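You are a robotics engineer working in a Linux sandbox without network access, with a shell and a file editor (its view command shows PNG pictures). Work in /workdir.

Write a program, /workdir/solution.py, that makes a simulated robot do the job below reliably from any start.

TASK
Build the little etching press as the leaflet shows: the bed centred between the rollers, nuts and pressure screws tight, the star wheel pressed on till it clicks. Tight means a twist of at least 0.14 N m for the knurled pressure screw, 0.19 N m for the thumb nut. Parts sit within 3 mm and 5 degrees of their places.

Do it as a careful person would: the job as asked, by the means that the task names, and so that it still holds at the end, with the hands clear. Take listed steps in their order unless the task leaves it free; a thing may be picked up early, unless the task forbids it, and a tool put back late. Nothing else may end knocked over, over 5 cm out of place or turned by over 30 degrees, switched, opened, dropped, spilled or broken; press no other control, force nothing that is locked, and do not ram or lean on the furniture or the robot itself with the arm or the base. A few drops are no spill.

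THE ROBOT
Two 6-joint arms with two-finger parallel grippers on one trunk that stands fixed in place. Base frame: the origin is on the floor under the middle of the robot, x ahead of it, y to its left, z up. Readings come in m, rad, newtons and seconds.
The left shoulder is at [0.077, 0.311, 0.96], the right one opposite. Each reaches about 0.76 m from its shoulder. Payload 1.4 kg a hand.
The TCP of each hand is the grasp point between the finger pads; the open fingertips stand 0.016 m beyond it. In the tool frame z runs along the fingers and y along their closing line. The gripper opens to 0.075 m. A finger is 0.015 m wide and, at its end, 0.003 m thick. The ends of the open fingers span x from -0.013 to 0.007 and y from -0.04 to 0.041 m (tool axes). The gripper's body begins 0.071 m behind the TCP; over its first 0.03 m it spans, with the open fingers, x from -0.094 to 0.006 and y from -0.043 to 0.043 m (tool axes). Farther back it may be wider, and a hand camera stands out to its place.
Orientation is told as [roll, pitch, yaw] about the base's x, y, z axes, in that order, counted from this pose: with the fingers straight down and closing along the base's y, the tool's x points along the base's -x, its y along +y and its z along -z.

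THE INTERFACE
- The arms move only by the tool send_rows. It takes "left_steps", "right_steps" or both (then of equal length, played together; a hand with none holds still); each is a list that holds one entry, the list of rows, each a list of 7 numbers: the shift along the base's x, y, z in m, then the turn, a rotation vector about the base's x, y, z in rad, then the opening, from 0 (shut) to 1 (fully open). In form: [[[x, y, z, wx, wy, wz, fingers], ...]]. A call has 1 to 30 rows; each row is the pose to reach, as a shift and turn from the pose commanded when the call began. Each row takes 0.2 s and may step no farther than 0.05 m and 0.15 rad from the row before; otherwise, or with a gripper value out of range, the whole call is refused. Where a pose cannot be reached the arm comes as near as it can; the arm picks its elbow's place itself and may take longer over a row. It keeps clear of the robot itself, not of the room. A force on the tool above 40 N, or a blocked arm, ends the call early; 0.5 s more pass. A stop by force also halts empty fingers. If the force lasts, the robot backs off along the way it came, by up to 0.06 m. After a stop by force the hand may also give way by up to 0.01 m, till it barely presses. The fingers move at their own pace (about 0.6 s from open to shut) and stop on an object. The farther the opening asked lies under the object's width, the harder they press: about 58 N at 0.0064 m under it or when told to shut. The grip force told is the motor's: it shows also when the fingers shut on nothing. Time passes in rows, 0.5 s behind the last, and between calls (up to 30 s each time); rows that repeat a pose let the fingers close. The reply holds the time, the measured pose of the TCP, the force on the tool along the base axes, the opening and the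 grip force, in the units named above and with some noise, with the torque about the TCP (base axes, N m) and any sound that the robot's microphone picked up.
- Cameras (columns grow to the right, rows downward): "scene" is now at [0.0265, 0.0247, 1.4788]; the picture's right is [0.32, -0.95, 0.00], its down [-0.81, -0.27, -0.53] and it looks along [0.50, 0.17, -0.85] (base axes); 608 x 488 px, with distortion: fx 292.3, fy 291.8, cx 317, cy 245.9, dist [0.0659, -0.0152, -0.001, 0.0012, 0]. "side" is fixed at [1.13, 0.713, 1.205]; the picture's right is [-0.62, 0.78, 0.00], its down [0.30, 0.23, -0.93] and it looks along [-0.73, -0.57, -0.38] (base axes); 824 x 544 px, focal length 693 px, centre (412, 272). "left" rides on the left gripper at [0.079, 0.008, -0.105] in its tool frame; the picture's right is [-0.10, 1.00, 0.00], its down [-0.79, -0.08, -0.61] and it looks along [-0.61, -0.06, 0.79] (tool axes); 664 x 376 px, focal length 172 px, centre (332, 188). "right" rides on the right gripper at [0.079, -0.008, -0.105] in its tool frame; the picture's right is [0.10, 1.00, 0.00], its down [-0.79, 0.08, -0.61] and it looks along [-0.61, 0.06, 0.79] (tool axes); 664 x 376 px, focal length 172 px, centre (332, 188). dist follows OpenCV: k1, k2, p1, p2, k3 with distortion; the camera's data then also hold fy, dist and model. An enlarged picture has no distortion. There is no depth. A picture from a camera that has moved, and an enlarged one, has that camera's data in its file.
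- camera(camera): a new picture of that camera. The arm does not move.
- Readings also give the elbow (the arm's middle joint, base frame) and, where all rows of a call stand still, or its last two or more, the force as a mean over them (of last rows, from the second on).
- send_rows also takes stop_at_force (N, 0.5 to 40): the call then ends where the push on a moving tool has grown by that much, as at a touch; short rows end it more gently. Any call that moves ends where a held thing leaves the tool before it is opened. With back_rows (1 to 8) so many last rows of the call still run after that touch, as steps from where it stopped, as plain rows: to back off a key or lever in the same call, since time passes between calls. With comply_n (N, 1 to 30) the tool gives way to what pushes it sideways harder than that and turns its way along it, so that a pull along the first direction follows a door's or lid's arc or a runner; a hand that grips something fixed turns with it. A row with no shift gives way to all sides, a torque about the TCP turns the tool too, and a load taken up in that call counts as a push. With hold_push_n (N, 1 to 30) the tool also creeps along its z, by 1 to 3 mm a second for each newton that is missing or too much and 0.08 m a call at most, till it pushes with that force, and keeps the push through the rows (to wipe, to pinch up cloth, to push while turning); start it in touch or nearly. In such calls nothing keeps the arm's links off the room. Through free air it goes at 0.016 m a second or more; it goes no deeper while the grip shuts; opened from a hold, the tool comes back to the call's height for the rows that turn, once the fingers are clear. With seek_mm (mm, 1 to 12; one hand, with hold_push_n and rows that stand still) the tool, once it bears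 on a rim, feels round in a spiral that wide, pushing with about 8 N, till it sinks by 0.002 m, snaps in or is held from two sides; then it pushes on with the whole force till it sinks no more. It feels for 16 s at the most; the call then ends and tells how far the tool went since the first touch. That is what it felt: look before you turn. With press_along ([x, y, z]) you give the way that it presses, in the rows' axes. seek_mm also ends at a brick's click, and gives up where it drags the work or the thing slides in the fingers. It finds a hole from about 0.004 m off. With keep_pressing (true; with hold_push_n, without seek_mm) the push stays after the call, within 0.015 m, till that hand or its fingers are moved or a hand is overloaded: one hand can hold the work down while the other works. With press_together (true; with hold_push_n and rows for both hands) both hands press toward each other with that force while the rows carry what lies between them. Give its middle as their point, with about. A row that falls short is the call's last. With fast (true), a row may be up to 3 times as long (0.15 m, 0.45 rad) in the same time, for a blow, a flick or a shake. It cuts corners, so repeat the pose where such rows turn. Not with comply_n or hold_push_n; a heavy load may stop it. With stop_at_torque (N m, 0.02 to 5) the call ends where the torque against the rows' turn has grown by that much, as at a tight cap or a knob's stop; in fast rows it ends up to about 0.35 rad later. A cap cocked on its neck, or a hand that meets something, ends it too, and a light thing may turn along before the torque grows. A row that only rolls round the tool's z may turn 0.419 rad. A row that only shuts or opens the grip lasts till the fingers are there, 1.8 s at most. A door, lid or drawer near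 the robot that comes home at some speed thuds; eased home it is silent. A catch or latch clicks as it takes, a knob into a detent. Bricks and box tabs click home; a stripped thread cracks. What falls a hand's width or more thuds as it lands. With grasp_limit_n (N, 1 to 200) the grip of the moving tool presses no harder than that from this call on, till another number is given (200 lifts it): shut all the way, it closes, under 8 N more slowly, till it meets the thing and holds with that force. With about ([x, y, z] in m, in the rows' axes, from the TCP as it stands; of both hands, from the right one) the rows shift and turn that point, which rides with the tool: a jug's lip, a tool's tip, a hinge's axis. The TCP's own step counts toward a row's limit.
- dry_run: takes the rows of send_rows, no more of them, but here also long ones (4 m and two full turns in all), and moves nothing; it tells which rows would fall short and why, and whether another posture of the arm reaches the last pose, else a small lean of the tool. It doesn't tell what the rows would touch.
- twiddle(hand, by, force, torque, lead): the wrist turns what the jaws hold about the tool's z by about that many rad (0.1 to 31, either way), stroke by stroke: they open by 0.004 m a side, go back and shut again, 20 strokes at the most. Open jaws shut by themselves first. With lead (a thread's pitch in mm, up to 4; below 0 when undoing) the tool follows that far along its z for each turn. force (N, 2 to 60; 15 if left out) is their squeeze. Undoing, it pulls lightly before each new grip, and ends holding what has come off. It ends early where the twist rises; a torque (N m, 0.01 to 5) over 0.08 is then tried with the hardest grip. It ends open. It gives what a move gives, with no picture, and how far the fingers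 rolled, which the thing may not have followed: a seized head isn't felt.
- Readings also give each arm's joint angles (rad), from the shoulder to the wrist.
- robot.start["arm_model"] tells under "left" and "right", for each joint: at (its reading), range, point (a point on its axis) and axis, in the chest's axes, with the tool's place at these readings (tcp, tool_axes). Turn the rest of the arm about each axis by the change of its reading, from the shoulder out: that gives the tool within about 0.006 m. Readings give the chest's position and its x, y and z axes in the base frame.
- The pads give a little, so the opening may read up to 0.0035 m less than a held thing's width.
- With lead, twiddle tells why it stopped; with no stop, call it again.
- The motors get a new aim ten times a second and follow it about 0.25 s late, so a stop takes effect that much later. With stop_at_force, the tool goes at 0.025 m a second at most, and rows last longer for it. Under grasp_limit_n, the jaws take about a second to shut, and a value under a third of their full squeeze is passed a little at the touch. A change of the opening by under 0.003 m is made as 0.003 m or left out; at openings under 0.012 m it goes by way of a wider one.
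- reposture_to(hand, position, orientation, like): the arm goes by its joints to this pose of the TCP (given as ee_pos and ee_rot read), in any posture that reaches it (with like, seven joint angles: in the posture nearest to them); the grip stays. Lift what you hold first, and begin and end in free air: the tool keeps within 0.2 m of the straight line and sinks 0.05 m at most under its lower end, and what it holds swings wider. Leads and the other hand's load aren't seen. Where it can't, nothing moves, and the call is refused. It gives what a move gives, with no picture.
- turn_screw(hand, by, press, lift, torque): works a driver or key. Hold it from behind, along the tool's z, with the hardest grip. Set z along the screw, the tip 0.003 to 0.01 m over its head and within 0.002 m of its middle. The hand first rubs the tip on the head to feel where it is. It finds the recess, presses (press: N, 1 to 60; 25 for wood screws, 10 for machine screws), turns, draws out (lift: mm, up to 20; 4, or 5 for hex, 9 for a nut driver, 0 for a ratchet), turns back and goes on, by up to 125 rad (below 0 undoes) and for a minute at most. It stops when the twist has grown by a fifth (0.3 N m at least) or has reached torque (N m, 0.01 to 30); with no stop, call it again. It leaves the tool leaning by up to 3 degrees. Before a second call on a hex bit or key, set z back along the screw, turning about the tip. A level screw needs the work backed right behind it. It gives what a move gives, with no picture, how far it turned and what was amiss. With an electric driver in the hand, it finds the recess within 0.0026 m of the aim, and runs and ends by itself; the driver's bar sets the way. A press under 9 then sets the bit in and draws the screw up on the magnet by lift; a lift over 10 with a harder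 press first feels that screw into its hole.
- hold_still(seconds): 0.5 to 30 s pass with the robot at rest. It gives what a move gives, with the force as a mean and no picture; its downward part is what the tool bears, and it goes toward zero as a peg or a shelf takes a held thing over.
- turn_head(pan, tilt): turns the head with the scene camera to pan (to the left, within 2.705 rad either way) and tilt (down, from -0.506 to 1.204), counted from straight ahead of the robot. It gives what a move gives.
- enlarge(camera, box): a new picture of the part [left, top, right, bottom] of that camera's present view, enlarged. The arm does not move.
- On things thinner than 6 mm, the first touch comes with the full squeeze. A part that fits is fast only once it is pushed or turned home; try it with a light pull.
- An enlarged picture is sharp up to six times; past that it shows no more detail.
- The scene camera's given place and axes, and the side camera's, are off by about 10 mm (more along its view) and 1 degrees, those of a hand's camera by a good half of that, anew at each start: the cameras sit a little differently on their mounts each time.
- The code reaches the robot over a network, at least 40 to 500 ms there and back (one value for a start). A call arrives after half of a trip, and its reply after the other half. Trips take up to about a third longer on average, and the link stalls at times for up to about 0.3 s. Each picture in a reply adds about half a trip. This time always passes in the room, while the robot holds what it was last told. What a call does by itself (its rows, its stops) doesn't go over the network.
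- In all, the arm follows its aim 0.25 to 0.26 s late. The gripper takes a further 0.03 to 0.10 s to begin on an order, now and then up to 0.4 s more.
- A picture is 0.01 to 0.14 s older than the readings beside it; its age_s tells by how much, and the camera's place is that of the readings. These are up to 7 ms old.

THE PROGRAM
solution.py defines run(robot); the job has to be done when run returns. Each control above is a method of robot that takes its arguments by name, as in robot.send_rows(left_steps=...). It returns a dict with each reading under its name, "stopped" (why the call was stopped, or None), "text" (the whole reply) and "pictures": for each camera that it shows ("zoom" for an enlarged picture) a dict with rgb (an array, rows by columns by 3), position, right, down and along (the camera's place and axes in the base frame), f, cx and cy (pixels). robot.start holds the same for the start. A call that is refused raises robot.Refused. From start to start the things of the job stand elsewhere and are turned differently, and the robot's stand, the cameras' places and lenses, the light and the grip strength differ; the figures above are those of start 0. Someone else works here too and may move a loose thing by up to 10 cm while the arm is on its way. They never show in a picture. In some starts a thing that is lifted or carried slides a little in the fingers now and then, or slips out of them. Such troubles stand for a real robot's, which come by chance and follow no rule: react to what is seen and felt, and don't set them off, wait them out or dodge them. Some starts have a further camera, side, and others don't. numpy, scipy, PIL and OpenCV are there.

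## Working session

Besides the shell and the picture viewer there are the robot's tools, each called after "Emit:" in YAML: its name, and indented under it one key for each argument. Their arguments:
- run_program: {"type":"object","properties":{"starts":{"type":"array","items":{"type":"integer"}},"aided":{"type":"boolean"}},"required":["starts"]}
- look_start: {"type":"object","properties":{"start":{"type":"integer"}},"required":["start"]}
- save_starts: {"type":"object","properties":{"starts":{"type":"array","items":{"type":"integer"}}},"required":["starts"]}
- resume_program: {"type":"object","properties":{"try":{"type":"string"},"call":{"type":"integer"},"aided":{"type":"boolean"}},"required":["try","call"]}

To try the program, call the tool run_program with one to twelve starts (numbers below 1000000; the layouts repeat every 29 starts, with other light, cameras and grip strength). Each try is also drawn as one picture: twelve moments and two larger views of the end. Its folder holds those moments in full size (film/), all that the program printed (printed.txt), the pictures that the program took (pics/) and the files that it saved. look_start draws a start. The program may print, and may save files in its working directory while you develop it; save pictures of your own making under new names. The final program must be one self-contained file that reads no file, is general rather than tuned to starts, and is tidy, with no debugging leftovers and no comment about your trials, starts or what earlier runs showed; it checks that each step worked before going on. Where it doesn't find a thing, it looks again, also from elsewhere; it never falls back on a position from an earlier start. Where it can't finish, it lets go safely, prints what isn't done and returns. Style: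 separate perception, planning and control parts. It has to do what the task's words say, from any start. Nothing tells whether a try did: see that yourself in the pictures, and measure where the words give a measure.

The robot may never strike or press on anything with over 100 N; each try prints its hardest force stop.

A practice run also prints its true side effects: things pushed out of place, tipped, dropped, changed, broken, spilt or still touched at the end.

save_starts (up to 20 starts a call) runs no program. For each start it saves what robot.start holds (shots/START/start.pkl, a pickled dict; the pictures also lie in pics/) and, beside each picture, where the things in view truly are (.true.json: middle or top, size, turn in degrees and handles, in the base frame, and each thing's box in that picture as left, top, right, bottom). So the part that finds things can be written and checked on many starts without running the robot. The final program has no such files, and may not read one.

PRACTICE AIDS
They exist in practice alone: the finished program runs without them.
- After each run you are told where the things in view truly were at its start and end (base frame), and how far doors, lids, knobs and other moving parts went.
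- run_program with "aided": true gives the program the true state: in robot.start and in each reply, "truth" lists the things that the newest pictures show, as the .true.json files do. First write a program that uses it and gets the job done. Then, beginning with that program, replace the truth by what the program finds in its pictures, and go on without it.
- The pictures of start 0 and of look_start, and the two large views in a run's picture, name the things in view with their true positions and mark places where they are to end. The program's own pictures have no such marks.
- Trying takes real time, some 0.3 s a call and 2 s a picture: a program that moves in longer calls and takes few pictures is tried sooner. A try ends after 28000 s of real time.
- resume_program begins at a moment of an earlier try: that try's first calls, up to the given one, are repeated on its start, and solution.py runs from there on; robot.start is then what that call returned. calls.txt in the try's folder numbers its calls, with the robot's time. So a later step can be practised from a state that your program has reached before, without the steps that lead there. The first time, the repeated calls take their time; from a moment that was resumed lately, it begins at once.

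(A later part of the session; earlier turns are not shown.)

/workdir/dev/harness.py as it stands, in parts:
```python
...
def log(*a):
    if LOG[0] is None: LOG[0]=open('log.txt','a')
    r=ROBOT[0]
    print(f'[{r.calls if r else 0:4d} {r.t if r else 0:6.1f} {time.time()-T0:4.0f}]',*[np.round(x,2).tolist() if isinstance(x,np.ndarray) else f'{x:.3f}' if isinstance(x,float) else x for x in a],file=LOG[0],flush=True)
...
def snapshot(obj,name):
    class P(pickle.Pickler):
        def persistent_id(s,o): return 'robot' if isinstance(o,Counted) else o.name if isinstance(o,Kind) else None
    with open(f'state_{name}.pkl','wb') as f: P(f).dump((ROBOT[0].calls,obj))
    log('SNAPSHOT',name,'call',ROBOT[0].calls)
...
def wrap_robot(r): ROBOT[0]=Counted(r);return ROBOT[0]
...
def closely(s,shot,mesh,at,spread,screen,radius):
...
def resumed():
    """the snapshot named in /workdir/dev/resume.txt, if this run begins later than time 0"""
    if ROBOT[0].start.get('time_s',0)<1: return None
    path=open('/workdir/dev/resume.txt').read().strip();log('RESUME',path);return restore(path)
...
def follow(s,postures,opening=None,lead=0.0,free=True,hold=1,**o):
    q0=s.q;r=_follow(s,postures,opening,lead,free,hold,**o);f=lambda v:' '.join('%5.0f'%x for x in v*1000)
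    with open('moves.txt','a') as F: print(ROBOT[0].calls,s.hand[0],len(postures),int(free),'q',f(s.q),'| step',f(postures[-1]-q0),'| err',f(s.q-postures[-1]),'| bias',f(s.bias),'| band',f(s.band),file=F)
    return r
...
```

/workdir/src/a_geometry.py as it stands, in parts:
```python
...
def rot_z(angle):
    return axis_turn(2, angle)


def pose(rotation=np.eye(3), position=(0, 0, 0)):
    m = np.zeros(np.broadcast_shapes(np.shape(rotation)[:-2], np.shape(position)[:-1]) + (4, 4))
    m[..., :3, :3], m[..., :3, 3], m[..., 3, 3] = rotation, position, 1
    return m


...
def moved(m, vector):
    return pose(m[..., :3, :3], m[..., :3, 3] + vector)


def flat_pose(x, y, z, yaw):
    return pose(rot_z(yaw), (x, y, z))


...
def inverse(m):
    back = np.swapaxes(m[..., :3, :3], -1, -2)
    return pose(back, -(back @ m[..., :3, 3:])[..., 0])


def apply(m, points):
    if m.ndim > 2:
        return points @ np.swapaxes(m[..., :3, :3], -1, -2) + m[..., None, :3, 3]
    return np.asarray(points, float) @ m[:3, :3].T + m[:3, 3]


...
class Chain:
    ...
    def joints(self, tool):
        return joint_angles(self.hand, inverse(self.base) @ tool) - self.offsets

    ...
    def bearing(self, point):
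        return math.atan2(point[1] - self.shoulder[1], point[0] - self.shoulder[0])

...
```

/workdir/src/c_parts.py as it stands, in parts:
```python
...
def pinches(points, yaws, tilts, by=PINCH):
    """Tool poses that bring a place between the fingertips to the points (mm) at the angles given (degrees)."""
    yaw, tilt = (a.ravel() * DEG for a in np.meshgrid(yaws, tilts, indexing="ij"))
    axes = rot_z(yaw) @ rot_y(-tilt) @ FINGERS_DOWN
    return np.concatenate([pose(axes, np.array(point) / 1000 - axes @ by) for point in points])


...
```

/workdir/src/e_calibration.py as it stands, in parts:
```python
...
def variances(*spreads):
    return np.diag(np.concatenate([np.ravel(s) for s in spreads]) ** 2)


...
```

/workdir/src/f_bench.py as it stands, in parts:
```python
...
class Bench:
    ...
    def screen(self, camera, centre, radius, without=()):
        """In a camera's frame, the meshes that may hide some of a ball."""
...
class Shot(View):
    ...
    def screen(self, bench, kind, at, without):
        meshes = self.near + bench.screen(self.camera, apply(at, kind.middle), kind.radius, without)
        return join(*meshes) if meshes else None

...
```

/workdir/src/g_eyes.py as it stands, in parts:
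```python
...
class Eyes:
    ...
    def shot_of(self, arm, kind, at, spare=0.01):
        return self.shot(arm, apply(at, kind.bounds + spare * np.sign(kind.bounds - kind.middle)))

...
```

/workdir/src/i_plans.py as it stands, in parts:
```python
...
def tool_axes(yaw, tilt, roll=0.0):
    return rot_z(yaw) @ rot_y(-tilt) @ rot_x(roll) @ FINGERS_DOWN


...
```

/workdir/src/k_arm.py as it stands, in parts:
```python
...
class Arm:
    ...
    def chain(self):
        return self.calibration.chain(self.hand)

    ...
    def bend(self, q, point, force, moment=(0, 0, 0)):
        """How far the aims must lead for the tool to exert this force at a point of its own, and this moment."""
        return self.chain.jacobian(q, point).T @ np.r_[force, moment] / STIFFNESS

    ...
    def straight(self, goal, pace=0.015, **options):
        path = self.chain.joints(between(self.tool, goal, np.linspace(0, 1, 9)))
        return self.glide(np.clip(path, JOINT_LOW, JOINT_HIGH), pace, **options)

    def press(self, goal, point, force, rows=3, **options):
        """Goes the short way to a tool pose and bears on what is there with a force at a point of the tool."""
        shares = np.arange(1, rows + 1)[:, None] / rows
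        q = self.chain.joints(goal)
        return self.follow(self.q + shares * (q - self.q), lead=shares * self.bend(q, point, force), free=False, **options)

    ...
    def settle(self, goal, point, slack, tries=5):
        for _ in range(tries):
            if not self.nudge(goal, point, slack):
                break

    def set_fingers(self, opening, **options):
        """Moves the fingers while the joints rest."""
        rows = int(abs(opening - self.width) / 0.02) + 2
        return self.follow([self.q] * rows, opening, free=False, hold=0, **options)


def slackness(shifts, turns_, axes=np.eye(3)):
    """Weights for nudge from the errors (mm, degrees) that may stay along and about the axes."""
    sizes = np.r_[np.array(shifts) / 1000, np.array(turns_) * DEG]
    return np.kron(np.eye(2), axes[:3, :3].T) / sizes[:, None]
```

```bash
cd /workdir; cat src/l_worker.py dev/harness.py dev/core.py dev/p4.py dev/layouts.py
```

```text
# ======================================================================================
# Control: taking parts and seating them
# ======================================================================================
class Mishap(Exception):
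    """A move that did not work out."""


WEIGHTS = {DRIVE_ROLLER: 2.6, PRESSURE_ROLLER: 2.6, BED: 1.5}


class Worker:
    """The robot's two arms and its eyes at the bench."""

    def __init__(self, robot):
        self.calibration = Calibration(robot.start)
        self.bench = Bench(self.calibration)
        self.eyes = Eyes(robot, self.calibration, self.bench)
        self.arms = {hand: Arm(robot, hand, self.calibration) for hand in HANDS}

    @property
    def chains(self):
        return {hand: arm.chain for hand, arm in self.arms.items()}

    def move(self, arm, goal, opening=None, spare=0.0):
        """Goes to a posture, over the things on the table."""
        balls = hand_balls(arm.hand, max(arm.width, opening or 0))
        if arm.held:
            balls = np.concatenate([balls, solid_balls(placed_solids(arm.held.kind, arm.grip))])
        path = self.bench.room().route(arm.chain, arm.q, goal, balls + [0, 0, 0, spare])
        if not arm.glide(path, opening=opening):
            raise Mishap(f"the {arm.hand} arm was stopped on its way")

    def park(self, arm):
        if np.abs(arm.q - parked(arm.chain)).max() > 0.15:
            self.move(arm, parked(arm.chain))

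    def travel(self, arm, goal, opening=None, spare=0.0):
        """Moves one arm to the work once the other is out of the way."""
        for other in self.arms.values():
            if other is not arm:
                self.park(other)
        self.move(arm, goal, opening, spare)

    def prepare(self):
        """Finds the stand, learns the errors of arms and cameras from views of it, and finds the parts."""
        bench, eyes = self.bench, self.eyes
        for arm in self.arms.values():
            arm.glide(densified(arm.chain, [arm.q, parked(arm.chain)], 0.01))
        eyes.turn_head(0.1, 1.0)
        if not eyes.find_stand():
            raise Mishap("the stand is not in sight")
        for arm in self.arms.values():
            views = viewpoints(arm.chain, self.calibration.mount(arm.hand), bench.room(),
                               apply(bench.stand, STAND.middle), (0.27, 0.33), bench.table + 0.21)
            for q, opening in zip(varied(views, arm.q, 6), (0.075, 0.055, 0.035, 0.02, 0.045, 0.075)):
                self.travel(arm, q, opening, 0.015)
                eyes.track_fingers(arm)
                eyes.track_stand(eyes.shot_of(arm, STAND, bench.stand, 0.02))
            self.park(arm)
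        self.calibration.pin_stand()
        self.look_round()

    def look_round(self):
        """With the arms out of sight, brings the bench up to date from the head."""
        eyes = self.eyes
        for arm in self.arms.values():
            self.park(arm)
        if eyes.track_stand(eyes.shot_of(None, STAND, self.bench.stand, 0.02)) is None and not eyes.find_stand():
            raise Mishap("the stand is not in sight")
        shots = eyes.overview()
        eyes.drop_moved(shots)
        eyes.add_missing(None, shots)
        eyes.add_carriers()
        self.bench.note_ground()

    def take(self, transfer):
        """Picks up a loose part; returns the arm that holds it."""
        arm, thing, grasp, kind = self.arms[transfer.hand], transfer.thing, transfer.grasp, transfer.thing.kind
        self.travel(arm, arm.chain.joints(moved(thing.at @ grasp, PICK_HOVER * EZ)), transfer.opening)
        slack = slackness((1, 1, 1), (2, 2, 2))
        for height in (0.022, 0.0, 0.0):
            if not self.eyes.relocate(arm, thing):
                self.bench.things.remove(thing)
                raise Mishap(f"the {kind.name} is not where it was")
            goal = moved(thing.at @ grasp, height * EZ)
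            if apart(goal, arm.tool)[0] > 0.004:
                arm.straight(goal, 0.01)
            arm.settle(goal, PINCH, slack, 3 if height == 0 else 0)
            log('take',height,(pose_twist(inverse(goal)@arm.tool)*1000).round(1),arm.force)
        arm.set_fingers(0.0)
        log('width',arm.width,arm.force)
        least, most = (0.008, 0.04) if transfer.makeshift else (kind.width - 0.005, kind.width + 0.003)
        if not least < arm.width < most:
            raise Mishap(f"the fingers missed the {kind.name}")
        arm.held, arm.grip, thing.carried = thing, inverse(arm.tool) @ thing.at, True
        arm.load = apply(arm.grip, kind.middle), WEIGHTS.get(kind, 0.0)
        goal = moved(arm.tool, PICK_HOVER * EZ)
        arm.straight(goal, 0.01)
        log('lifted',(pose_twist(inverse(goal)@arm.tool)*1000).round(1),arm.force,arm.moment,(arm.q-arm.chain.joints(goal))*1000)
        if not self.eyes.in_hand(arm, self.eyes.shot_of(arm, kind, arm.tool @ arm.grip)) and not transfer.makeshift:
            raise Mishap(f"the {kind.name} is not in the hand")
        return arm

    def set_down(self, arm, spot):
        """Leaves the held part at a spot on the table."""
        kind = arm.held.kind
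        grasps = kind.alike @ inverse(arm.grip)
        goal = spot @ grasps[middling(resting_ease(self.bench.room(), arm.chain, spot, grasps, arm.width + RELEASE_SPARE))]
        self.travel(arm, arm.chain.joints(moved(goal, PICK_HOVER * EZ)))
        arm.straight(moved(goal, 0.006 * EZ), 0.01)
        arm.straight(moved(goal, -0.004 * EZ), 0.004, free=False)
        log('down',(pose_twist(inverse(goal)@arm.tool)*1000).round(1),arm.force)
        thing = self.release(arm, PICK_HOVER * EZ)
        thing.at = spot
        if not self.eyes.relocate(arm, thing):
            self.bench.things.remove(thing)
            raise Mishap(f"the {kind.name} did not stay where it was put")

    def seen_stand(self, arm):
        stand = self.eyes.track_stand(self.eyes.shot_of(arm, STAND, self.bench.stand))
        if stand is None:
            raise Mishap("the stand is not where it was")
        return stand

    def sight(self, arm, seat, stand):
        """From one close picture the grip anew, and the stand's pose as it bears on the seat."""
        kind = seat.kind
        around = apply(moved(stand @ seat.at, stand[:3, :3] @ seat.out * (seat.entry - 0.012)), kind.bounds * [1.3, 1.3, 0])
        shot = self.eyes.shot(arm, np.concatenate([around, apply(arm.tool @ arm.grip, kind.bounds)]))
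        if not self.eyes.in_hand(arm, shot):
            raise Mishap(f"the {kind.name} is not in the hand")
        shot.near[1] = kind.mesh.without_edges().at(inverse(self.calibration.mount(arm.hand)) @ arm.grip)
        seen = self.eyes.mate(shot, None, stand)
        return stand if seen is None else seen

    def line_up(self, arm, seat, turn, stand):
        """Brings the held part to just before the seat's entry; returns the stand's pose as seen from there."""
        for _ in range(4):
            stand = self.sight(arm, seat, stand)
            out = stand[:3, :3] @ seat.out
            goal = moved(stand @ seat.at @ turn @ inverse(arm.grip), (seat.entry + 0.004) * out)
            log('line',(pose_twist(inverse(moved(stand@seat.at,(seat.entry+.004)*out))@arm.tool@arm.grip@inverse(turn))*1000).round(1))
            before = arm.tool
            if apart(goal, arm.tool)[0] > 0.004:
                arm.straight(goal, 0.006)
            arm.settle(goal, arm.grip[:3, 3], slackness(*seat.slack, stand))
            log('  ->',(pose_twist(inverse(moved(stand@seat.at,(seat.entry+.004)*out))@arm.tool@arm.grip@inverse(turn))*1000).round(1))
            if apart(before, arm.tool)[0] < 0.003:
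                break
        return stand

    def bring(self, arm, seat):
        """Carries the held part to the seat's hover; returns the turn that it will sit in."""
        grasps = seat.kind.alike @ inverse(arm.grip)
        eases = seating_ease(self.bench, arm.chain, seat, grasps)
        k = middling(eases)
        log('bring ease',float(eases[k]))
        stand = self.bench.stand
        goal = moved(stand @ seat.at @ grasps[k], stand[:3, :3] @ seat.out * seat.hover)
        self.travel(arm, arm.chain.joints(goal))
        return seat.kind.alike[k]

    def lower(self, arm, seat, turn, stand):
        """Lowers the held part in stages; tells whether it got as far as the hand can take it."""
        home = stand @ seat.at @ turn @ inverse(arm.grip)
        heights = np.arange(0, seat.fall + 0.004, 0.002)
        gap, _ = self.bench.room().clearance(arm.chain, arm.chain.joints(moved(home, heights[:, None] * EZ)),
                                             hand_balls(arm.hand, arm.width + RELEASE_SPARE))
        last = heights[np.argmax(gap > 0.001)] if seat.fall else 0
        for height in list(np.arange(seat.entry - 0.012, last + 0.008, -0.03)) + [last + 0.003]:
            arm.straight(moved(home, height * EZ), 0.006, free=False)
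            left = arm.tool[2, 3] - home[2, 3]
            log('lower',height,(pose_twist(inverse(stand@seat.at)@arm.tool@arm.grip@inverse(turn))*1000).round(1),arm.force)
            if left > min(height + 0.012, seat.entry - 0.004):
                return False
        for force in (0, 2, 4):
            if arm.tool[2, 3] - home[2, 3] > last + 0.001:
                arm.press(moved(home, last * EZ), arm.grip[:3, 3], -force * EZ)
                log('press',force,(pose_twist(inverse(stand@seat.at)@arm.tool@arm.grip@inverse(turn))*1000).round(1),arm.force)
        return arm.tool[2, 3] - home[2, 3] < max(last, seat.fall) + 0.006

    def release(self, arm, way):
        """Opens the fingers a little and draws the hand back by a shift."""
        thing, arm.held, arm.load = arm.held, None, (np.zeros(3), 0.0)
        thing.at, thing.carried = arm.tool @ arm.grip, False
        arm.follow([arm.q], free=False, hold=0)
        arm.set_fingers(arm.width + RELEASE_SPARE + 0.001)
        arm.straight(moved(arm.tool, way), 0.012)
        return thing

    def set_in(self, arm, seat):
        turn = self.bring(arm, seat)
        stand = self.line_up(arm, seat, turn, self.seen_stand(arm))
        if not self.lower(arm, seat, turn, stand):
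            raise Mishap("blocked")
        thing = self.release(arm, seat.hover * EZ)
        thing.at, thing.fitted = seat.at, True
        stand = self.seen_stand(arm)
        shot = self.eyes.shot_of(arm, seat.kind, stand @ seat.at)
        at = self.eyes.closely(shot, seat.kind.mesh, stand @ seat.at, variances([0.002] * 3, [0.02] * 3),
                               shot.screen(self.bench, seat.kind, stand @ seat.at, [thing]), 0.01)
        log('seated', None if at is None else (pose_twist(inverse(stand @ seat.at) @ at) * 1000).round(1))
"""dev only: logging of fits, state snapshots for resume_program"""
import core,os,pickle,io,time,json,sys
from core import *
LOG=[None];N=[0];T0=time.time();ROBOT=[None]
def log(*a):
    if LOG[0] is None: LOG[0]=open('log.txt','a')
    r=ROBOT[0]
    print(f'[{r.calls if r else 0:4d} {r.t if r else 0:6.1f} {time.time()-T0:4.0f}]',*[np.round(x,2).tolist() if isinstance(x,np.ndarray) else f'{x:.3f}' if isinstance(x,float) else x for x in a],file=LOG[0],flush=True)
core.log=log
class Counted:
    def __init__(s,r,calls=0): s._r=r;s.calls=calls;s.t=r.start.get('time_s',0);s.start=r.start;s.Refused=r.Refused;s.truth=r.start.get('truth')
    def __getattr__(s,n):
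        f=getattr(s._r,n)
        def g(**k):
            out=f(**k);s.calls+=1;s.t=out.get('time_s',s.t)
            if out.get('truth') is not None: s.truth=out['truth']
            if out.get('stopped'): log('STOP',out['stopped'])
            for l in out.get('text','').split('\n'):
                if 'sound' in l.lower() or 'heard' in l.lower(): log('SOUND',l)
            return out
        return g
def save(shot,mesh,placed,screen,tag,fit=None):
    os.makedirs('ov',exist_ok=True);N[0]+=1
    im=draw(shot,mesh,placed,screen);cv2.putText(im,tag,(4,im.shape[0]-8),0,.6,(255,255,255),2)
    cv2.imwrite(f'ov/{N[0]:04d}.jpg',im,[1,88]);return N[0]
_track=Eyes.track
def track(s,shot,mesh,predict,play,screen,sure=SURE):
    before=predict(s.calibration.state);f=_track(s,shot,mesh,predict,play,screen,sure)
    tag=f'{shot.name} {f.score:.2f} n{f.count} f{shot.f:.0f}'
    log('track',save(shot,mesh,f.placed,screen,tag),tag,'innov',(pose_twist(inverse(before)@f.placed)*1000).round(1),'resid',(pose_twist(inverse(predict(s.calibration.state))@f.placed)*1000).round(1));return f
Eyes.track=track
_lying=Eyes.lying
def lying(s,shot,kind,guesses,radius,without=(),*a,**k):
    r=_lying(s,shot,kind,guesses,radius,without,*a,**k)
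    if shot.f>1000 or shot.name!='scene':
        tag=f'{shot.name} {kind.name} {r.score:.2f} e{r.evidence:.0f} f{shot.f:.0f}'
        log('lying',save(shot,kind.mesh,inverse(shot.camera)@r.at,shot.screen(s.bench,kind,r.at,without),tag),tag,(r.at[:3,3]*1000).round(1),'%.1f'%(yaw_of(r.at)/DEG))
    return r
Eyes.lying=lying
KINDS={k.name:k for k in PARTS+(STAND,HOLDER,CRADLE)}
def snapshot(obj,name):
    class P(pickle.Pickler):
        def persistent_id(s,o): return 'robot' if isinstance(o,Counted) else o.name if isinstance(o,Kind) else None
    with open(f'state_{name}.pkl','wb') as f: P(f).dump((ROBOT[0].calls,obj))
    log('SNAPSHOT',name,'call',ROBOT[0].calls)
def restore(path):
    class U(pickle.Unpickler):
        def persistent_load(s,i): return ROBOT[0] if i=='robot' else KINDS[i]
    calls,obj=U(open(path,'rb')).load()
    if ROBOT[0]: ROBOT[0].calls=calls
    return obj
def wrap_robot(r): ROBOT[0]=Counted(r);return ROBOT[0]
def start_number(): return int(os.getcwd().split('start')[-1].split('_')[0])
def compare(bench):
    from layouts import layout
    L=layout(start_number());S=[m for k,m in L if k is STAND][0];W=S@inverse(bench.stand)
    log('stand err',(pose_twist(inverse(S)@bench.stand)*1000).round(1))
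    for k,m in L:
        c=[W@t.at for t in bench.things if t.kind is k]
        if k is STAND: continue
        if not c: log('MISSING',k.name,m[:3,3]);continue
        a=min(c,key=lambda a:norm(apply(a,k.middle)-apply(m,k.middle)));log(' ',k.name,((apply(a,k.middle)-apply(m,k.middle))*1000).round(1),'%.1f'%(wrap(yaw_of(a)-yaw_of(m),math.pi)/DEG))
_closely=Eyes.closely
def closely(s,shot,mesh,at,spread,screen,radius):
    fits=[];_r=core.refine
    def refine(*a,**k): fits.append(_r(*a,**k));return fits[-1]
    core.refine=refine
    try: r=_closely(s,shot,mesh,at,spread,screen,radius)
    finally: core.refine=_r
    f=max(fits,key=lambda f:f.score);name=[k.name for k in KINDS.values() if k.mesh is mesh]
    tag=f'{shot.name} {name[0] if name else ""} {f.score:.2f} n{f.count} f{shot.f:.0f}'
    log('close',save(shot,mesh,f.placed if r is None else inverse(shot.camera)@r,screen,tag),tag,None if r is None else (pose_twist(inverse(at)@r)*1000).round(1));return r
Eyes.closely=closely
def resumed():
    """the snapshot named in /workdir/dev/resume.txt, if this run begins later than time 0"""
    if ROBOT[0].start.get('time_s',0)<1: return None
    path=open('/workdir/dev/resume.txt').read().strip();log('RESUME',path);return restore(path)
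_follow=Arm.follow
def follow(s,postures,opening=None,lead=0.0,free=True,hold=1,**o):
    q0=s.q;r=_follow(s,postures,opening,lead,free,hold,**o);f=lambda v:' '.join('%5.0f'%x for x in v*1000)
    with open('moves.txt','a') as F: print(ROBOT[0].calls,s.hand[0],len(postures),int(free),'q',f(s.q),'| step',f(postures[-1]-q0),'| err',f(s.q-postures[-1]),'| bias',f(s.bias),'| band',f(s.band),file=F)
    return r
Arm.follow=follow
import glob as _g
for _f in ['_head']+sorted(__import__('os').path.basename(f)[:-3] for f in _g.glob('/workdir/src/[a-z]_*.py')):
    exec(compile(open(f'/workdir/src/{_f}.py').read(),f'/workdir/src/{_f}.py','exec'))
def draw(view,mesh,placed,screen=None,im=None,col=(0,255,255),scale=1):
    if im is None: im=cv2.resize(view.rgb[...,::-1],None,fx=scale,fy=scale,interpolation=cv2.INTER_CUBIC)
    scale=im.shape[1]/view.size[0]
    o=Outline(view,mesh,placed,screen,1500)
    for u,v in (o.pixels+.5)*scale-.5: cv2.circle(im,(int(u*16),int(v*16)),8,col,-1,cv2.LINE_AA,4)
    return im
from layouts import *;import time,sys
class Cal0:
    def stand(s): return s.S
def bench_of(s):
    c=Cal0();b=Bench(c)
    for k,m in layout(s):
        if k is STAND: c.S=m
        else: b.things.append(Thing(k,m))
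    b.note_ground();return b
CH={h:Chain(h) for h in HANDS}
if __name__=='__main__':
  for s in map(int,sys.argv[1:]):
    b=bench_of(s);line=[]
    for g in LEAFLET:
        seats=list(g);k=g[0].kind
        while seats and b.loose(k):
            t=direct_transfer(b,CH,seats)
            if not t:
                t0=time.time();t=staging_transfer(b,CH,seats)
                if t:
                    line.append(f'{k.name[-6:]} {t.hand[0]}{"*"*t.makeshift} {t.worth:.2f} ({t.spot[0,3]:.2f},{t.spot[1,3]:.2f}) {time.time()-t0:.0f}s');t.thing.at=t.spot;t=direct_transfer(b,CH,seats)
            if t: th,seat=t.thing,t.seat
            else: th,seat=b.loose(k)[0],seats[0];line.append('FAIL '+k.name)
            th.at,th.fitted=seat.at,True;seats.remove(seat)
    print(s,' | '.join(line),flush=True)
from core import *; import json,glob
KIND={'press stand':STAND,'long drive roller':DRIVE_ROLLER,'short pressure roller':PRESSURE_ROLLER,'press bed':BED,'bearing block':BLOCK,'bridge':BRIDGE,'knurled pressure screw':SCREW,'thumb nut':NUT,'star wheel':WHEEL,'roller cradle':CRADLE,'screw holder':HOLDER}
def from_truth(T):
    out=[];cr=[t for t in T if t['name']=='roller cradle'];sc=[t for t in T if 'pressure screw' in t['name']]
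    ro=[t for t in T if t['name'].endswith(' roller')]
    for t in T:
        k=KIND.get(t['name']);x,y,z=t['centre'];a=t['yaw']*DEG
        if k is None or k is HOLDER: continue
        if k is STAND: m=flat_pose(x,y,.74,a%math.pi-math.pi/2)
        elif k.axis==1:
            a=wrap(cr[0]['yaw']*DEG+math.pi/2,math.pi) if cr else 0;m=flat_pose(x,y,z,a)@shift(*-k.middle)
        elif k is SCREW: m=flat_pose(x,y,.742,0)
        else: m=flat_pose(x,y,.74,a+math.pi/2)
        out.append((k,m))
    if len(sc)==2:
        a,b=(np.array(t['centre']) for t in sc);out.append((HOLDER,flat_pose(*(a+b)[:2]/2,.74,math.atan2(*(a-b)[1::-1]))))
    return out
def layout(s):
    T=[]
    for f in sorted(glob.glob(f'/workdir/shots/{s%29}/pics/*.true.json')):
        T+=[t for t in json.load(open(f))['things'] if not any(u['name']==t['name'] and u['centre']==t['centre'] for u in T)]
    return from_truth(T)
```

```bash
cd /workdir; cat dev/resume.txt; tail -30 runs/021_start17/log.txt; head -12 runs/022_start17/log.txt; ls runs/022_start17; tail -20 runs/022_start17/calls.txt | cut -c1-200; cat runs/022_start17/printed.txt | tail; nproc
```

```text
/workdir/runs/021_start17/state_open.pkl
[ 397  534.9  279] lifted [-8.3, 0.3, -3.0, -1.2, -21.1, -2.0] [-0.1, -0.3, -1.8] [-0.01, -0.04, 0.0] [0.52, -16.21, -4.03, -0.83, -1.91, -0.53]
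[ 398  534.9  279] close 4 right thumb nut 0.82 n263 f922 [0.6, -0.1, 0.6, 28.5, 25.3, -5.8]
[ 398  534.9  279] bring ease 1.000
[ 400  538.6  284] track 5 right 0.70 n442 f303 innov [-0.7, 1.5, -0.1, 0.5, -0.2, 2.0] resid [-0.6, 1.4, -0.1, 0.5, -0.1, 1.9]
[ 401  538.6  285] close 6 right thumb nut 0.75 n280 f970 [-0.3, -0.0, 0.0, 1.4, 1.1, -9.7]
[ 401  538.6  285] close 7 right stand 0.70 n102 f970 [-0.2, -0.2, 0.1, -1.9, 0.2, -1.7]
[ 401  538.6  285] line [1.5, -1.7, 4.1, 14.5, 3.2, 4.3]
[ 407  547.0  292]   -> [-0.3, -0.1, -0.6, 6.8, 10.7, 17.5]
[ 408  547.0  293] close 8 right thumb nut 0.76 n305 f1034 [-0.7, -0.1, 0.2, 2.2, 0.7, -7.8]
[ 408  547.0  293] close 9 right stand 0.74 n92 f1034 [-0.3, -0.7, 0.3, -1.6, 1.4, 1.5]
[ 408  547.0  293] line [-1.0, -0.0, -0.9, 10.2, 10.7, 16.1]
[ 413  553.6  299]   -> [-0.6, -0.6, 0.5, -12.0, 5.0, 67.0]
[ 413  553.6  299] SNAPSHOT above call 413
[ 414  553.6  300] TRUTH above [([0.53, -0.073, 0.923], -99.0, 1)] F [-1.2, -0.7, -1.0] M [0.01, 0.01, -0.04] w 0.024
[ 415  555.2  302] press 0 [2.4, -0.1, 8.5, 0.1, -4.9, -4.3]
[ 416  555.2  303] TRUTH pressed [([0.534, -0.074, 0.918], -103.0, 1)] F [-0.1, 0.9, 1.7] M [-0.02, 0.02, -0.01] w 0.024
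[ 417  556.9  306] press 2 [0.4, 1.5, 6.7, 8.1, -0.7, 2.6]
[ 418  556.9  307] TRUTH pressed [([0.533, -0.073, 0.915], -103.0, 0)] F [3.5, 0.6, 1.5] M [0.0, 0.13, 0.01] w 0.024
[ 419  558.5  309] press 4 [0.7, 0.5, 5.6, 3.8, -0.7, 0.3]
[ 420  558.5  310] TRUTH pressed [([0.533, -0.073, 0.915], -103.0, 0)] F [1.9, 0.1, 5.9] M [0.1, 0.12, 0.03] w 0.024
[ 421  560.2  313] press 5 [0.9, 0.4, 5.4, 3.9, -0.7, -1.7]
[ 422  560.2  314] TRUTH pressed [([0.533, -0.073, 0.915], -103.0, 0)] F [-0.5, -0.5, 6.8] M [0.04, 0.1, 0.07] w 0.024
[ 422  560.2  314] SNAPSHOT on call 422
[ 422  560.2  314] stroke 96.290 -38.710 13.559
[ 423  562.0  318] turned -26.135 [0.5, 0.3, 6.2, 2.1, 0.4, -447.1]
[ 424  562.0  319] TRUTH turned [([0.533, -0.073, 0.915], -129.0, 0)] F [-2.3, -2.0, 2.5] M [0.01, 0.13, 0.07] w 0.024
[ 425  563.9  322] turned -52.269 [0.4, -0.2, 7.1, -4.4, 14.1, -902.4]
[ 426  563.9  323] TRUTH turned [([0.533, -0.073, 0.915], -154.0, 0)] F [-0.5, -1.9, 1.6] M [0.02, 0.13, 0.02] w 0.024
[ 429  566.2  327] TRUTH open [([0.533, -0.073, 0.915], -156.0, 0)] F [-1.5, -1.0, -0.4] M [0.03, 0.0, 0.0] w 0.038
[ 429  566.2  327] SNAPSHOT open call 429
[   0  566.3   56] RESUME /workdir/runs/021_start17/state_open.pkl
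[ 429  566.3   56] stroke 96.306 -43.694 45.000
[ 432  573.3   63] close 1 right thumb nut 0.74 n312 f939 [-4.5, 1.4, 1.7, -0.5, 3.4, 0.0]
[ 432  573.3   63] back err [8.76, 3.62, 16.61] nut [-4.5, 1.4, 8.2]
[ 434  578.2   69]   lag [6.09, -6.21, -3.42, 65.76, -30.72, -5.55] pinch [-14.94, 1.48, -4.71] M [-0.01, 0.04, 0.05]
[ 435  580.8   72]   lag [2.26, -13.56, -7.02, -56.5, -4.16, -8.41] pinch [10.51, 10.01, 10.6] M [0.05, 0.0, -0.01]
[ 436  580.8   73] TRUTH 0 [([0.533, -0.073, 0.915], 153.0, 0)] F [0.8, 2.4, 1.0] M [0.05, 0.0, -0.01] w 0.000 4.400
[ 437  582.1   75] SNAPSHOT 0 call 437
[ 439  586.7   80] close 2 right thumb nut 0.71 n338 f991 [2.9, -1.1, -2.0, -4.8, 2.7, 0.1]
[ 439  586.7   80] back err [7.79, 2.54, 10.1] nut [-1.5, 0.6, 6.2]
[ 441  591.9   86]   lag [-0.33, -17.43, -1.13, -24.44, -4.7, -12.77] pinch [5.18, 2.8, 12.99] M [0.0, 0.0, 0.05]
[ 442  594.5   90]   lag [-0.83, -2.39, -22.24, -40.06, -3.08, -9.34] pinch [10.15, 7.39, 8.67] M [0.04, 0.0, 0.01]
calls.txt
film
film.png
log.txt
moves.txt
ov
pics
printed.txt
solution.py
state_0.pkl
state_1.pkl
state_10.pkl
state_11.pkl
state_12.pkl
state_13.pkl
state_2.pkl
state_3.pkl
state_4.pkl
state_5.pkl
state_6.pkl
state_7.pkl
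state_8.pkl
state_9.pkl
509 718.9 s enlarge
510 720.3 s send_rows
511 723.1 s send_rows
512 725.9 s send_rows
513 726.0 s enlarge
514 727.1 s send_rows
515 731.8 s send_rows
516 731.9 s enlarge
517 733.6 s send_rows
518 736.5 s send_rows
519 739.1 s send_rows
520 739.2 s enlarge
521 740.4 s send_rows
522 745.0 s send_rows
523 745.1 s enlarge
524 746.7 s send_rows
525 749.5 s send_rows
526 752.2 s send_rows
527 752.3 s enlarge
528 753.4 s send_rows
2
```

```bash
cd /workdir; head -24 runs/022_start17/moves.txt; tail -8 runs/022_start17/moves.txt; tail -32 runs/021_start17/moves.txt
```

```text
430 r 6 1 q   614  1063   506  1421  2339  1239 | step    27     1    90    -3    85   137 | err     4     8   -25    14    15     4 | bias     1    -8    -8    -9    -1     0 | band     5    27    18    15    16     9
431 r 19 1 q   272  1048   492  1393   776 -1390 | step  -341    -5    22   -12 -1553 -2639 | err    -1   -10   -37   -16   -10    10 | bias     1    -5    -4    -5     2    -3 | band     5    28    17    16    15    10
433 r 2 0 q   274  1064   458  1416   765 -1394 | step     0     0     0     0     0     0 | err     2    15   -34    23   -11    -4 | bias     1    -5    -4    -5     2    -3 | band     5    28    17    16    15    10
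434 r 10 0 q   469   485  1577   383  1585   -25 | step   189  -572  1122 -1099   851  1375 | err     6    -6    -3    66   -31    -6 | bias     1    -5    -4    -5     2    -3 | band     5    28    17    16    15    10
435 r 9 0 q   620  1024   550  1349  2321  1238 | step   149   552 -1019  1023   740  1271 | err     2   -14    -7   -56    -4    -8 | bias     1    -5    -4    -5     2    -3 | band     5    28    17    16    15    10
437 r 2 0 q   627  1031   523  1343  2322  1244 | step     0     0     0     0     0     0 | err     7     7   -27    -6     1     6 | bias     1    -5    -4    -5     2    -3 | band     5    28    17    16    15    10
438 r 19 1 q   281  1019   560  1365   794 -1383 | step  -348   -15    79    29 -1535 -2636 | err     2     3   -42    -6     7     9 | bias     1    -6    -1    -3     0    -6 | band     6    28    16    17    16    11
440 r 2 0 q   283  1023   537  1382   789 -1392 | step     0     0     0     0     0     0 | err     2     4   -23    17    -5    -8 | bias     1    -6    -1    -3     0    -6 | band     6    28    16    17    16    11
441 r 10 0 q   457   484  1573   289  1607   -36 | step   175  -521  1036 -1068   823  1368 | err    -0   -17    -1   -24    -5   -13 | bias     1    -6    -1    -3     0    -6 | band     6    28    16    17    16    11
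442 r 9 0 q   612  1046   523  1362  2321  1230 | step   156   564 -1027  1113   717  1275 | err    -1    -2   -22   -40    -3    -9 | bias     1    -6    -1    -3     0    -6 | band     6    28    16    17    16    11
444 r 2 0 q   612  1047   511  1291  2320  1251 | step     0     0     0     0     0     0 | err     0     1   -12   -71    -1    22 | bias     1    -6    -1    -3     0    -6 | band     6    28    16    17    16    11
445 r 19 1 q   277  1045   532  1400   788 -1401 | step  -337    -5    50    99 -1534 -2649 | err     2     3   -29     9     2    -3 | bias    -0    -7     3    -6    -1    -5 | band     6    27    15    16    16    10
447 r 2 0 q   279  1057   524  1415   788 -1406 | step     0     0     0     0     0     0 | err     1    11    -8    15    -1    -5 | bias    -0    -7     3    -6    -1    -5 | band     6    27    15    16    16    10
448 r 10 0 q   458   504  1584   285  1615   -39 | step   180  -557  1056 -1105   826  1384 | err    -1     4     5   -25     1   -18 | bias    -0    -7     3    -6    -1    -5 | band     6    27    15    16    16    10
449 r 9 0 q   606  1042   561  1381  2321  1214 | step   156   538 -1023  1110   710  1281 | err    -8     0     0   -14    -3   -28 | bias    -0    -7     3    -6    -1    -5 | band     6    27    15    16    16    10
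451 r 2 0 q   604  1042   546  1386  2321  1219 | step     0     0     0     0     0     0 | err    -2     0   -15     5    -1     5 | bias    -0    -7     3    -6    -1    -5 | band     6    27    15    16    16    10
452 r 19 1 q   278  1039   542  1381   788 -1388 | step  -328   -13    41   -11 -1534 -2615 | err     2    10   -45     6     2     8 | bias    -1   -10     7    -8    -1    -7 | band     6    27    14    15    16    11
454 r 2 0 q   280  1038   546  1398   788 -1395 | step     0     0     0     0     0     0 | err     1    -2     4    17    -0    -7 | bias    -1   -10     7    -8    -1    -7 | band     6    27    14    15    16    11
455 r 10 0 q   455   497  1584   283  1607   -39 | step   179  -540  1035 -1089   825  1373 | err    -4    -1     3   -27    -6   -17 | bias    -1   -10     7    -8    -1    -7 | band     6    27    14    15    16    11
456 r 9 0 q   606  1037   560  1386  2325  1221 | step   159   541 -1016  1109   717  1280 | err    -8    -0    -9    -6     1   -20 | bias    -1   -10     7    -8    -1    -7 | band     6    27    14    15    16    11
458 r 2 0 q   604  1036   557  1387  2326  1227 | step     0     0     0     0     0     0 | err    -3    -1    -2     1     1     5 | bias    -1   -10     7    -8    -1    -7 | band     6    27    14    15    16    11
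459 r 19 1 q   275  1010   604  1355   787 -1399 | step  -328    -9    34   -14 -1540 -2623 | err    -1   -17    12   -18     1    -3 | bias    -0    -6     3    -4    -1    -6 | band     6    27    15    16    16    11
461 r 2 0 q   277  1008   609  1359   786 -1402 | step     0     0     0     0     0     0 | err     2    -2     5     3    -1    -3 | bias    -0    -6     3    -4    -1    -6 | band     6    27    15    16    16    11
462 r 10 0 q   457   502  1563   314  1611   -47 | step   180  -500   957 -1044   826  1379 | err    -0    -5    -3    -1    -1   -24 | bias    -0    -6     3    -4    -1    -6 | band     6    27    15    16    16    11
518 r 10 0 q   458   506  1594   265  1615   -44 | step   178  -516   967 -1044   824  1380 | err     1    -1    17   -39     2   -21 | bias    -0    -8    16    -2    -2    -7 | band     6    27    11    17    17    11
519 r 9 0 q   606  1048   563  1380  2327  1213 | step   154   544 -1040  1127   710  1283 | err    -7    -2     8   -12     3   -26 | bias    -0    -8    16    -2    -2    -7 | band     6    27    11    17    17    11
521 r 2 0 q   606  1050   552  1401  2330  1226 | step     0     0     0     0     0     0 | err     0     1   -11    22     3    13 | bias    -0    -8    16    -2    -2    -7 | band     6    27    11    17    17    11
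522 r 19 1 q   277  1024   595  1357   787 -1391 | step  -330    -7    20   -23 -1544 -2623 | err     1   -19    23   -22     1     6 | bias    -1    -5    13     2    -3    -9 | band     6    28    12    18    17    11
524 r 2 0 q   278  1028   613  1343   786 -1399 | step     0     0     0     0     0     0 | err     1     5    18   -13    -1    -9 | bias    -1    -5    13     2    -3    -9 | band     6    28    12    18    17    11
525 r 10 0 q   457   514  1588   279  1611   -44 | step   180  -521   965 -1041   827  1377 | err    -1     6    10   -24    -2   -22 | bias    -1    -5    13     2    -3    -9 | band     6    28    12    18    17    11
526 r 9 0 q   608  1049   567  1380  2318  1213 | step   156   535 -1030  1111   714  1284 | err    -5     0     9   -10    -6   -26 | bias    -1    -5    13     2    -3    -9 | band     6    28    12    18    17    11
528 r 2 0 q   607  1042   578  1376  2319  1209 | step     0     0     0     0     0     0 | err    -2    -7    11    -3     1    -4 | bias    -1    -5    13     2    -3    -9 | band     6    28    12    18    17    11
384 r 12 1 q   -80   427  2255  -204  1516  -129 | step  -528  -516  1599 -1220  -345  -539 | err     0     3    -5     2    -1    -0 | bias    -1   -10    -9    -4     2     2 | band     5    28    16    16    13    10
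386 r 5 1 q   -83   492  2266  -287  1517  -129 | step    -2    74     8   -81    -0    -1 | err    -2    -9     3    -2     1     1 | bias    -1    -8   -10    -3     2     2 | band     5    29    16    16    13    10
388 r 5 1 q   -78   572  2271  -369  1516  -128 | step     2    82     6   -81    -1    -0 | err     3    -2     0    -1     0     2 | bias    -2    -7   -10    -3     2     2 | band     5    29    16    16    13    10
389 r 2 1 q   -81   571  2270  -365  1526  -129 | step     0     0     0     3     8     0 | err    -3    -1    -2     0     2    -2 | bias    -2    -7   -10    -3     2     2 | band     5    29    16    16    13    10
390 r 2 1 q   -82   572  2269  -361  1524  -128 | step     0     0     0     4    -9     0 | err    -1     0    -0    -0     8     2 | bias    -2    -7   -10    -3    -1     2 | band     5    29    16    16    14    10
391 r 2 1 q   -83   572  2271  -364  1521  -129 | step     0     0     0     0   -10     0 | err    -2    -0     1    -3     6    -1 | bias    -2    -7   -10    -3    -3     2 | band     5    29    16    16    14    10
393 r 2 1 q   -83   572  2270  -363  1519  -129 | step     0     0     0     0   -13     0 | err     0     0    -1     1    11     0 | bias    -2    -7   -10    -3    -6     2 | band     5    29    16    16    15    10
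394 r 2 1 q   -85   572  2269  -362  1516  -129 | step     0     0     0     0   -11     0 | err    -2    -0    -0     1     7    -1 | bias    -2    -7   -10    -3    -8     2 | band     5    29    16    16    16    10
395 r 2 1 q   -85   572  2271  -366  1516  -129 | step     0     0     0     0   -12     0 | err     0     0     2    -4    12     1 | bias    -2    -7   -10    -3   -12     2 | band     5    29    16    16    17    10
396 r 4 0 q   -84   572  2268  -362  1508  -129 | step     0     0     0     0     0     0 | err     0     0    -3     3    -7    -1 | bias    -2    -7   -10    -3   -12     2 | band     5    29    16    16    17    10
397 r 7 1 q   -84   417  2247  -207  1506  -130 | step    -0  -138   -17   156    -0    -0 | err     1   -16    -4    -1    -2    -1 | bias    -2    -4    -8    -3   -12     2 | band     5    28    16    16    17    10
399 r 13 1 q   478   556  1414   495  1730   105 | step   568   140  -843   717   239   236 | err    -6    -1    10   -15   -15    -1 | bias     0    -3   -11     1    -8     2 | band     5    28    17    15    18    10
402 r 3 1 q   482   568  1417   493  1739   107 | step    11     7     3    -4    20     3 | err    -7     5    -1     3   -12    -1 | bias     2    -5   -11    -0    -4     2 | band     6    27    17    15    19    10
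403 r 2 1 q   482   565  1418   491  1720   108 | step     0    -6     0     0    -8     0 | err     0     3     1    -2   -11     1 | bias     2    -6   -11    -0    -1     2 | band     6    28    17    15    18    10
404 r 2 1 q   480   562  1418   492  1726    97 | step     0    -3     0     0    10    -7 | err    -2     0     0     1    -3    -3 | bias     2    -6   -11    -0    -0     3 | band     6    28    17    15    18    10
405 r 2 1 q   481   564  1416   493  1727   117 | step     0     0     0     0     0    16 | err     1     2    -2     1     1     4 | bias     2    -6   -11    -0    -0     2 | band     6    28    17    15    18     9
406 r 2 1 q   481   563  1418   491  1725   104 | step     0     0     0     0     0   -12 | err     0    -1     2    -2    -3    -1 | bias     2    -6   -11    -0    -0     3 | band     6    28    17    15    18     9
407 r 2 1 q   482   564  1416   494  1726    96 | step     0     0     0     0     0    -8 | err     0     1    -3     3     1     0 | bias     2    -6   -11    -0    -0     3 | band     6    28    17    15    18     9
409 r 2 1 q   481   564  1416   493  1725    84 | step     0     0     0    -4     0   -11 | err    -1    -0    -0     4    -1    -1 | bias     2    -6   -11    -1    -0     3 | band     6    28    17    16    18     9
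410 r 2 1 q   480   564  1414   495  1726    89 | step     0     0     0    -3     0     4 | err    -1     1    -1     5     1     1 | bias     2    -6   -11    -3    -0     2 | band     6    28    17    16    18     9
411 r 2 1 q   480   564  1411   491  1707    79 | step     0     0     0    -4    -9   -14 | err     0    -0    -4     0   -10     4 | bias     2    -6   -11    -3     3     1 | band     6    28    17    16    17     9
412 r 2 1 q   480   563  1411   499  1709    44 | step     0     0     0     3     0   -37 | err     0    -0     0     4     2     2 | bias     2    -6   -11    -4     3     1 | band     6    28    17    16    17    10
413 r 2 1 q   480   563  1411   498  1708    41 | step     0     0     0    -4     0    -2 | err    -0     0    -0     4    -1    -2 | bias     2    -6   -11    -5     3     1 | band     6    28    17    16    17     9
415 r 3 0 q   487   575  1419   474  1756   105 | step     9     7    16   -22    44    63 | err    -1     5    -7    -2     4     0 | bias     2    -6   -11    -5     3     1 | band     6    28    17    16    17     9
417 r 3 0 q   488   571  1432   464  1745   106 | step     1    -3    13    -6    -4    -0 | err    -1    -0    -0    -4    -7     2 | bias     2    -6   -11    -5     3     1 | band     6    28    17    16    17     9
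419 r 3 0 q   488   573  1432   464  1749   105 | step     1     1     3     1     7    -2 | err    -1     1    -3    -1    -3     1 | bias     2    -6   -11    -5     3     1 | band     6    28    17    16    17     9
421 r 3 0 q   487   574  1431   464  1750   106 | step     1     1     8    -6     3    -1 | err    -1     0    -9     6    -2     2 | bias     2    -6   -11    -5     3     1 | band     6    28    17    16    17     9
423 r 4 0 q   551   688  1216   720  2054   543 | step    65   114  -213   257   311   448 | err    -1    -1    -2    -1    -6   -12 | bias     2    -6   -11    -5     3     1 | band     6    28    17    16    17     9
425 r 4 0 q   582  1037   548  1363  2237  1088 | step    36   326  -615   610   196   562 | err    -5    22   -53    32   -13   -18 | bias     2    -6   -11    -5     3     1 | band     6    28    17    16    17     9
427 r 1 0 q   582  1049   512  1391  2238  1096 | step     0     0     0     0     0     0 | err    -0    13   -35    28     1     9 | bias     2    -6   -11    -5     3     1 | band     6    28    17    16    17     9
428 r 2 0 q   582  1054   441  1410  2239  1098 | step     0     0     0     0     0     0 | err     0     5   -71    19     1     2 | bias     2    -6   -11    -5     3     1 | band     6    28    17    16    17     9
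```

```bash
cd /workdir; cat > solution.py <<'E'
import sys; sys.path.insert(0,'/workdir/dev')
from harness import *
def truth(w,robot,arm,seat,tag):
    at=w.bench.stand@seat.at;shot=w.eyes.shot_of(arm,seat.kind,moved(at,.004*EZ),.012)
    T=[t for t in (robot.truth or []) if seat.kind.name in t['name'] and t['centre'][2]>.85]
    log('TRUTH',tag,[(t['centre'],t['yaw'],t['tilt']) for t in T],'F',arm.force,'M',arm.moment,'w',arm.width,arm.reply[arm.hand+'_grasp_force'])
    return shot
def run(robot):
    robot=wrap_robot(robot)
    w,todo,turn,stand=resumed();b=w.bench;seat=LEAFLET[5][3];arm=w.arms['right']
    thing=arm.held;arm.held=None;thing.carried=False;thing.fitted=True;thing.at=moved(seat.at,.0065*EZ)
    at=stand@thing.at;grasp=pinches([(0,0,12)],(0,),(20,))[0];mid=arm.chain.bearing(at[:3,3])
    tools=lambda ys:pose(rot_z(ys),at[:3,3])@grasp
    arm.straight(moved(arm.tool,.025*EZ),.01);arm.straight(moved(tools(mid),.025*EZ),.02)
    def look():
        nonlocal at
        shot=w.eyes.shot_of(arm,NUT,at,.008)
        seen=w.eyes.closely(shot,NUT.mesh,at,variances([.001,.001,.002],[.01,.01,.001]),shot.screen(b,NUT,at,[thing]),.006)
        if seen is not None: at=flat_pose(*seen[:3,3],0)
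        log('nut',(apply(inverse(stand@seat.at),at[:3,3])*1000).round(1))
    def stroke(half,force,parts=1,step=.13):
        arm.follow(arm.chain.joints(tools(np.linspace(mid-.3,mid+half,8))),.04);arm.settle(tools(mid+half),PINCH,slackness((1,1,1),(2,2,10)),2)
        arm.set_fingers(0.,grasp_limit_n=force);truth(w,robot,arm,seat,'shut %s'%force)
        for part in np.array_split(np.linspace(mid+half,mid-half,int(2*half/step)+1)[1:],parts):
            Q=arm.chain.joints(tools(part));arm.follow(Q,free=False)
            log('  lag',(arm.q-Q[-1])*1000,'pinch',(apply(arm.tool,PINCH)-apply(tools(part[-1]),PINCH))*1000)
            truth(w,robot,arm,seat,'stroke')
        arm.set_fingers(.04)
    look();arm.straight(tools(mid),.01);look()
    for i in range(2): stroke(.7,15)
    arm.straight(moved(tools(mid),.025*EZ),.01);look();arm.set_fingers(0.)
    TIP=np.array([.0055,0,.0133]);phase=0.
    def crank(turns_,force,roll,rows=10,radius=.008):
        nonlocal phase
        axes=tool_axes(mid,20*DEG,roll*DEG);top=at[:3,3]+.015*EZ
        place=lambda a,z=0:pose(axes,top+np.stack([radius*np.cos(a),radius*np.sin(a),0*a+z],-1)-axes@TIP)
        if crank.roll!=roll:
            arm.straight(moved(arm.tool,.008*EZ),.01);arm.straight(place(np.array(phase),.005),.01);arm.settle(place(np.array(phase),.005),TIP,slackness((1,1,1),(4,4,10)),2)
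            arm.press(place(np.array(phase)),TIP,-force*EZ);crank.roll=roll;truth(w,robot,arm,seat,'touch')
        a=phase-np.arange(1,int(turns_*rows)+1)*2*math.pi/rows;phase=a[-1]
        Q=arm.chain.joints(place(a));arm.follow(Q,lead=arm.bend(Q[-1],TIP,-force*EZ),free=False,hold=0)
        log('crank',turns_,force,roll,'tip',(apply(arm.tool,TIP)-top)*1000,'aim',(apply(place(a[-1]),TIP)-top)*1000);truth(w,robot,arm,seat,'crank')
    crank.roll=None
    for f in (3,3,6,6): crank(.5,f,0)
    for f in (3,3,6,6): crank(.5,f,15)
    snapshot((w,todo,turn,stand,at),'c')
    for i in range(3): crank(3,6,15)
    arm.straight(moved(arm.tool,.02*EZ),.01);arm.set_fingers(.04);arm.straight(moved(tools(mid),.025*EZ),.02);look()
    snapshot((w,todo,turn,stand,at),'d')
    arm.straight(tools(mid),.01);look()
    for f in (8,8,15,15): stroke(.5,f,2)
    snapshot((w,todo,turn,stand,at),'e')
E
```

```text
(no output)
```

Emit:
resume_program:
  try: "021_start17"
  call: 429
  aided: true

```text
start 17: the program ran to its end; ended at 728 s after 107 calls; force stops 0; side effects: none; picture: runs/023_start17/film.png
truly, at the start (base frame, m): press stand middle [0.584, -0.02, 0.825], turned -97.0 degrees; long drive roller middle [0.49, 0.316, 0.765], turned 9.0 degrees; short pressure roller middle [0.566, 0.326, 0.765], turned 169.0 degrees; press bed middle [0.527, 0.159, 0.751], turned -94.0 degrees; bearing block middle [0.423, -0.099, 0.754], turned 33.0 degrees; bridge middle [0.735, 0.446, 0.748], turned 25.0 degrees; bearing block middle [0.489, -0.197, 0.754], turned 125.0 degrees; bridge middle [0.786, 0.306, 0.748], turned 77.0 degrees; knurled pressure screw middle [0.696, -0.372, 0.768], turned -96.0 degrees; thumb nut middle [0.462, -0.327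, 0.747], turned -117.0 degrees; thumb nut middle [0.513, -0.299, 0.747], turned -98.0 degrees; knurled pressure screw middle [0.689, -0.431, 0.768], turned -96.0 degrees; thumb nut middle [0.561, -0.423, 0.747], turned -96.0 degrees; thumb nut middle [0.414, -0.354, 0.747], turned -103.0 degrees; star wheel middle [0.664, -0.239, 0.754], turned -39.0 degrees; roller cradle middle [0.528, 0.327, 0.747], turned -91.0 degrees
truly, at the end (base frame, m): press stand middle [0.584, -0.02, 0.825], turned -97.0 degrees; long drive roller middle [0.582, -0.033, 0.812], turned -7.0 degrees; short pressure roller middle [0.584, -0.019, 0.854], turned 173.0 degrees; press bed middle [0.582, -0.021, 0.841], turned -97.0 degrees; bearing block middle [0.576, -0.079, 0.874], turned 83.0 degrees; bridge middle [0.591, 0.038, 0.898], turned -98.0 degrees; bearing block middle [0.591, 0.039, 0.874], turned 83.0 degrees; bridge middle [0.577, -0.079, 0.898], turned 82.0 degrees; knurled pressure screw middle [0.696, -0.372, 0.768], turned -96.0 degrees; thumb nut middle [0.533, -0.073, 0.915], turned 53.0 degrees; thumb nut middle [0.513, -0.299, 0.747], turned -98.0 degrees; knurled pressure screw middle [0.689, -0.431, 0.768], turned -96.0 degrees; thumb nut middle [0.561, -0.423, 0.747], turned -96.0 degrees; thumb nut middle [0.414, -0.354, 0.747], turned -103.0 degrees; star wheel middle [0.664, -0.239, 0.754], turned -39.0 degrees; leaflet middle [0.875, 0.018, 0.873], turned -92.0 degrees
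```

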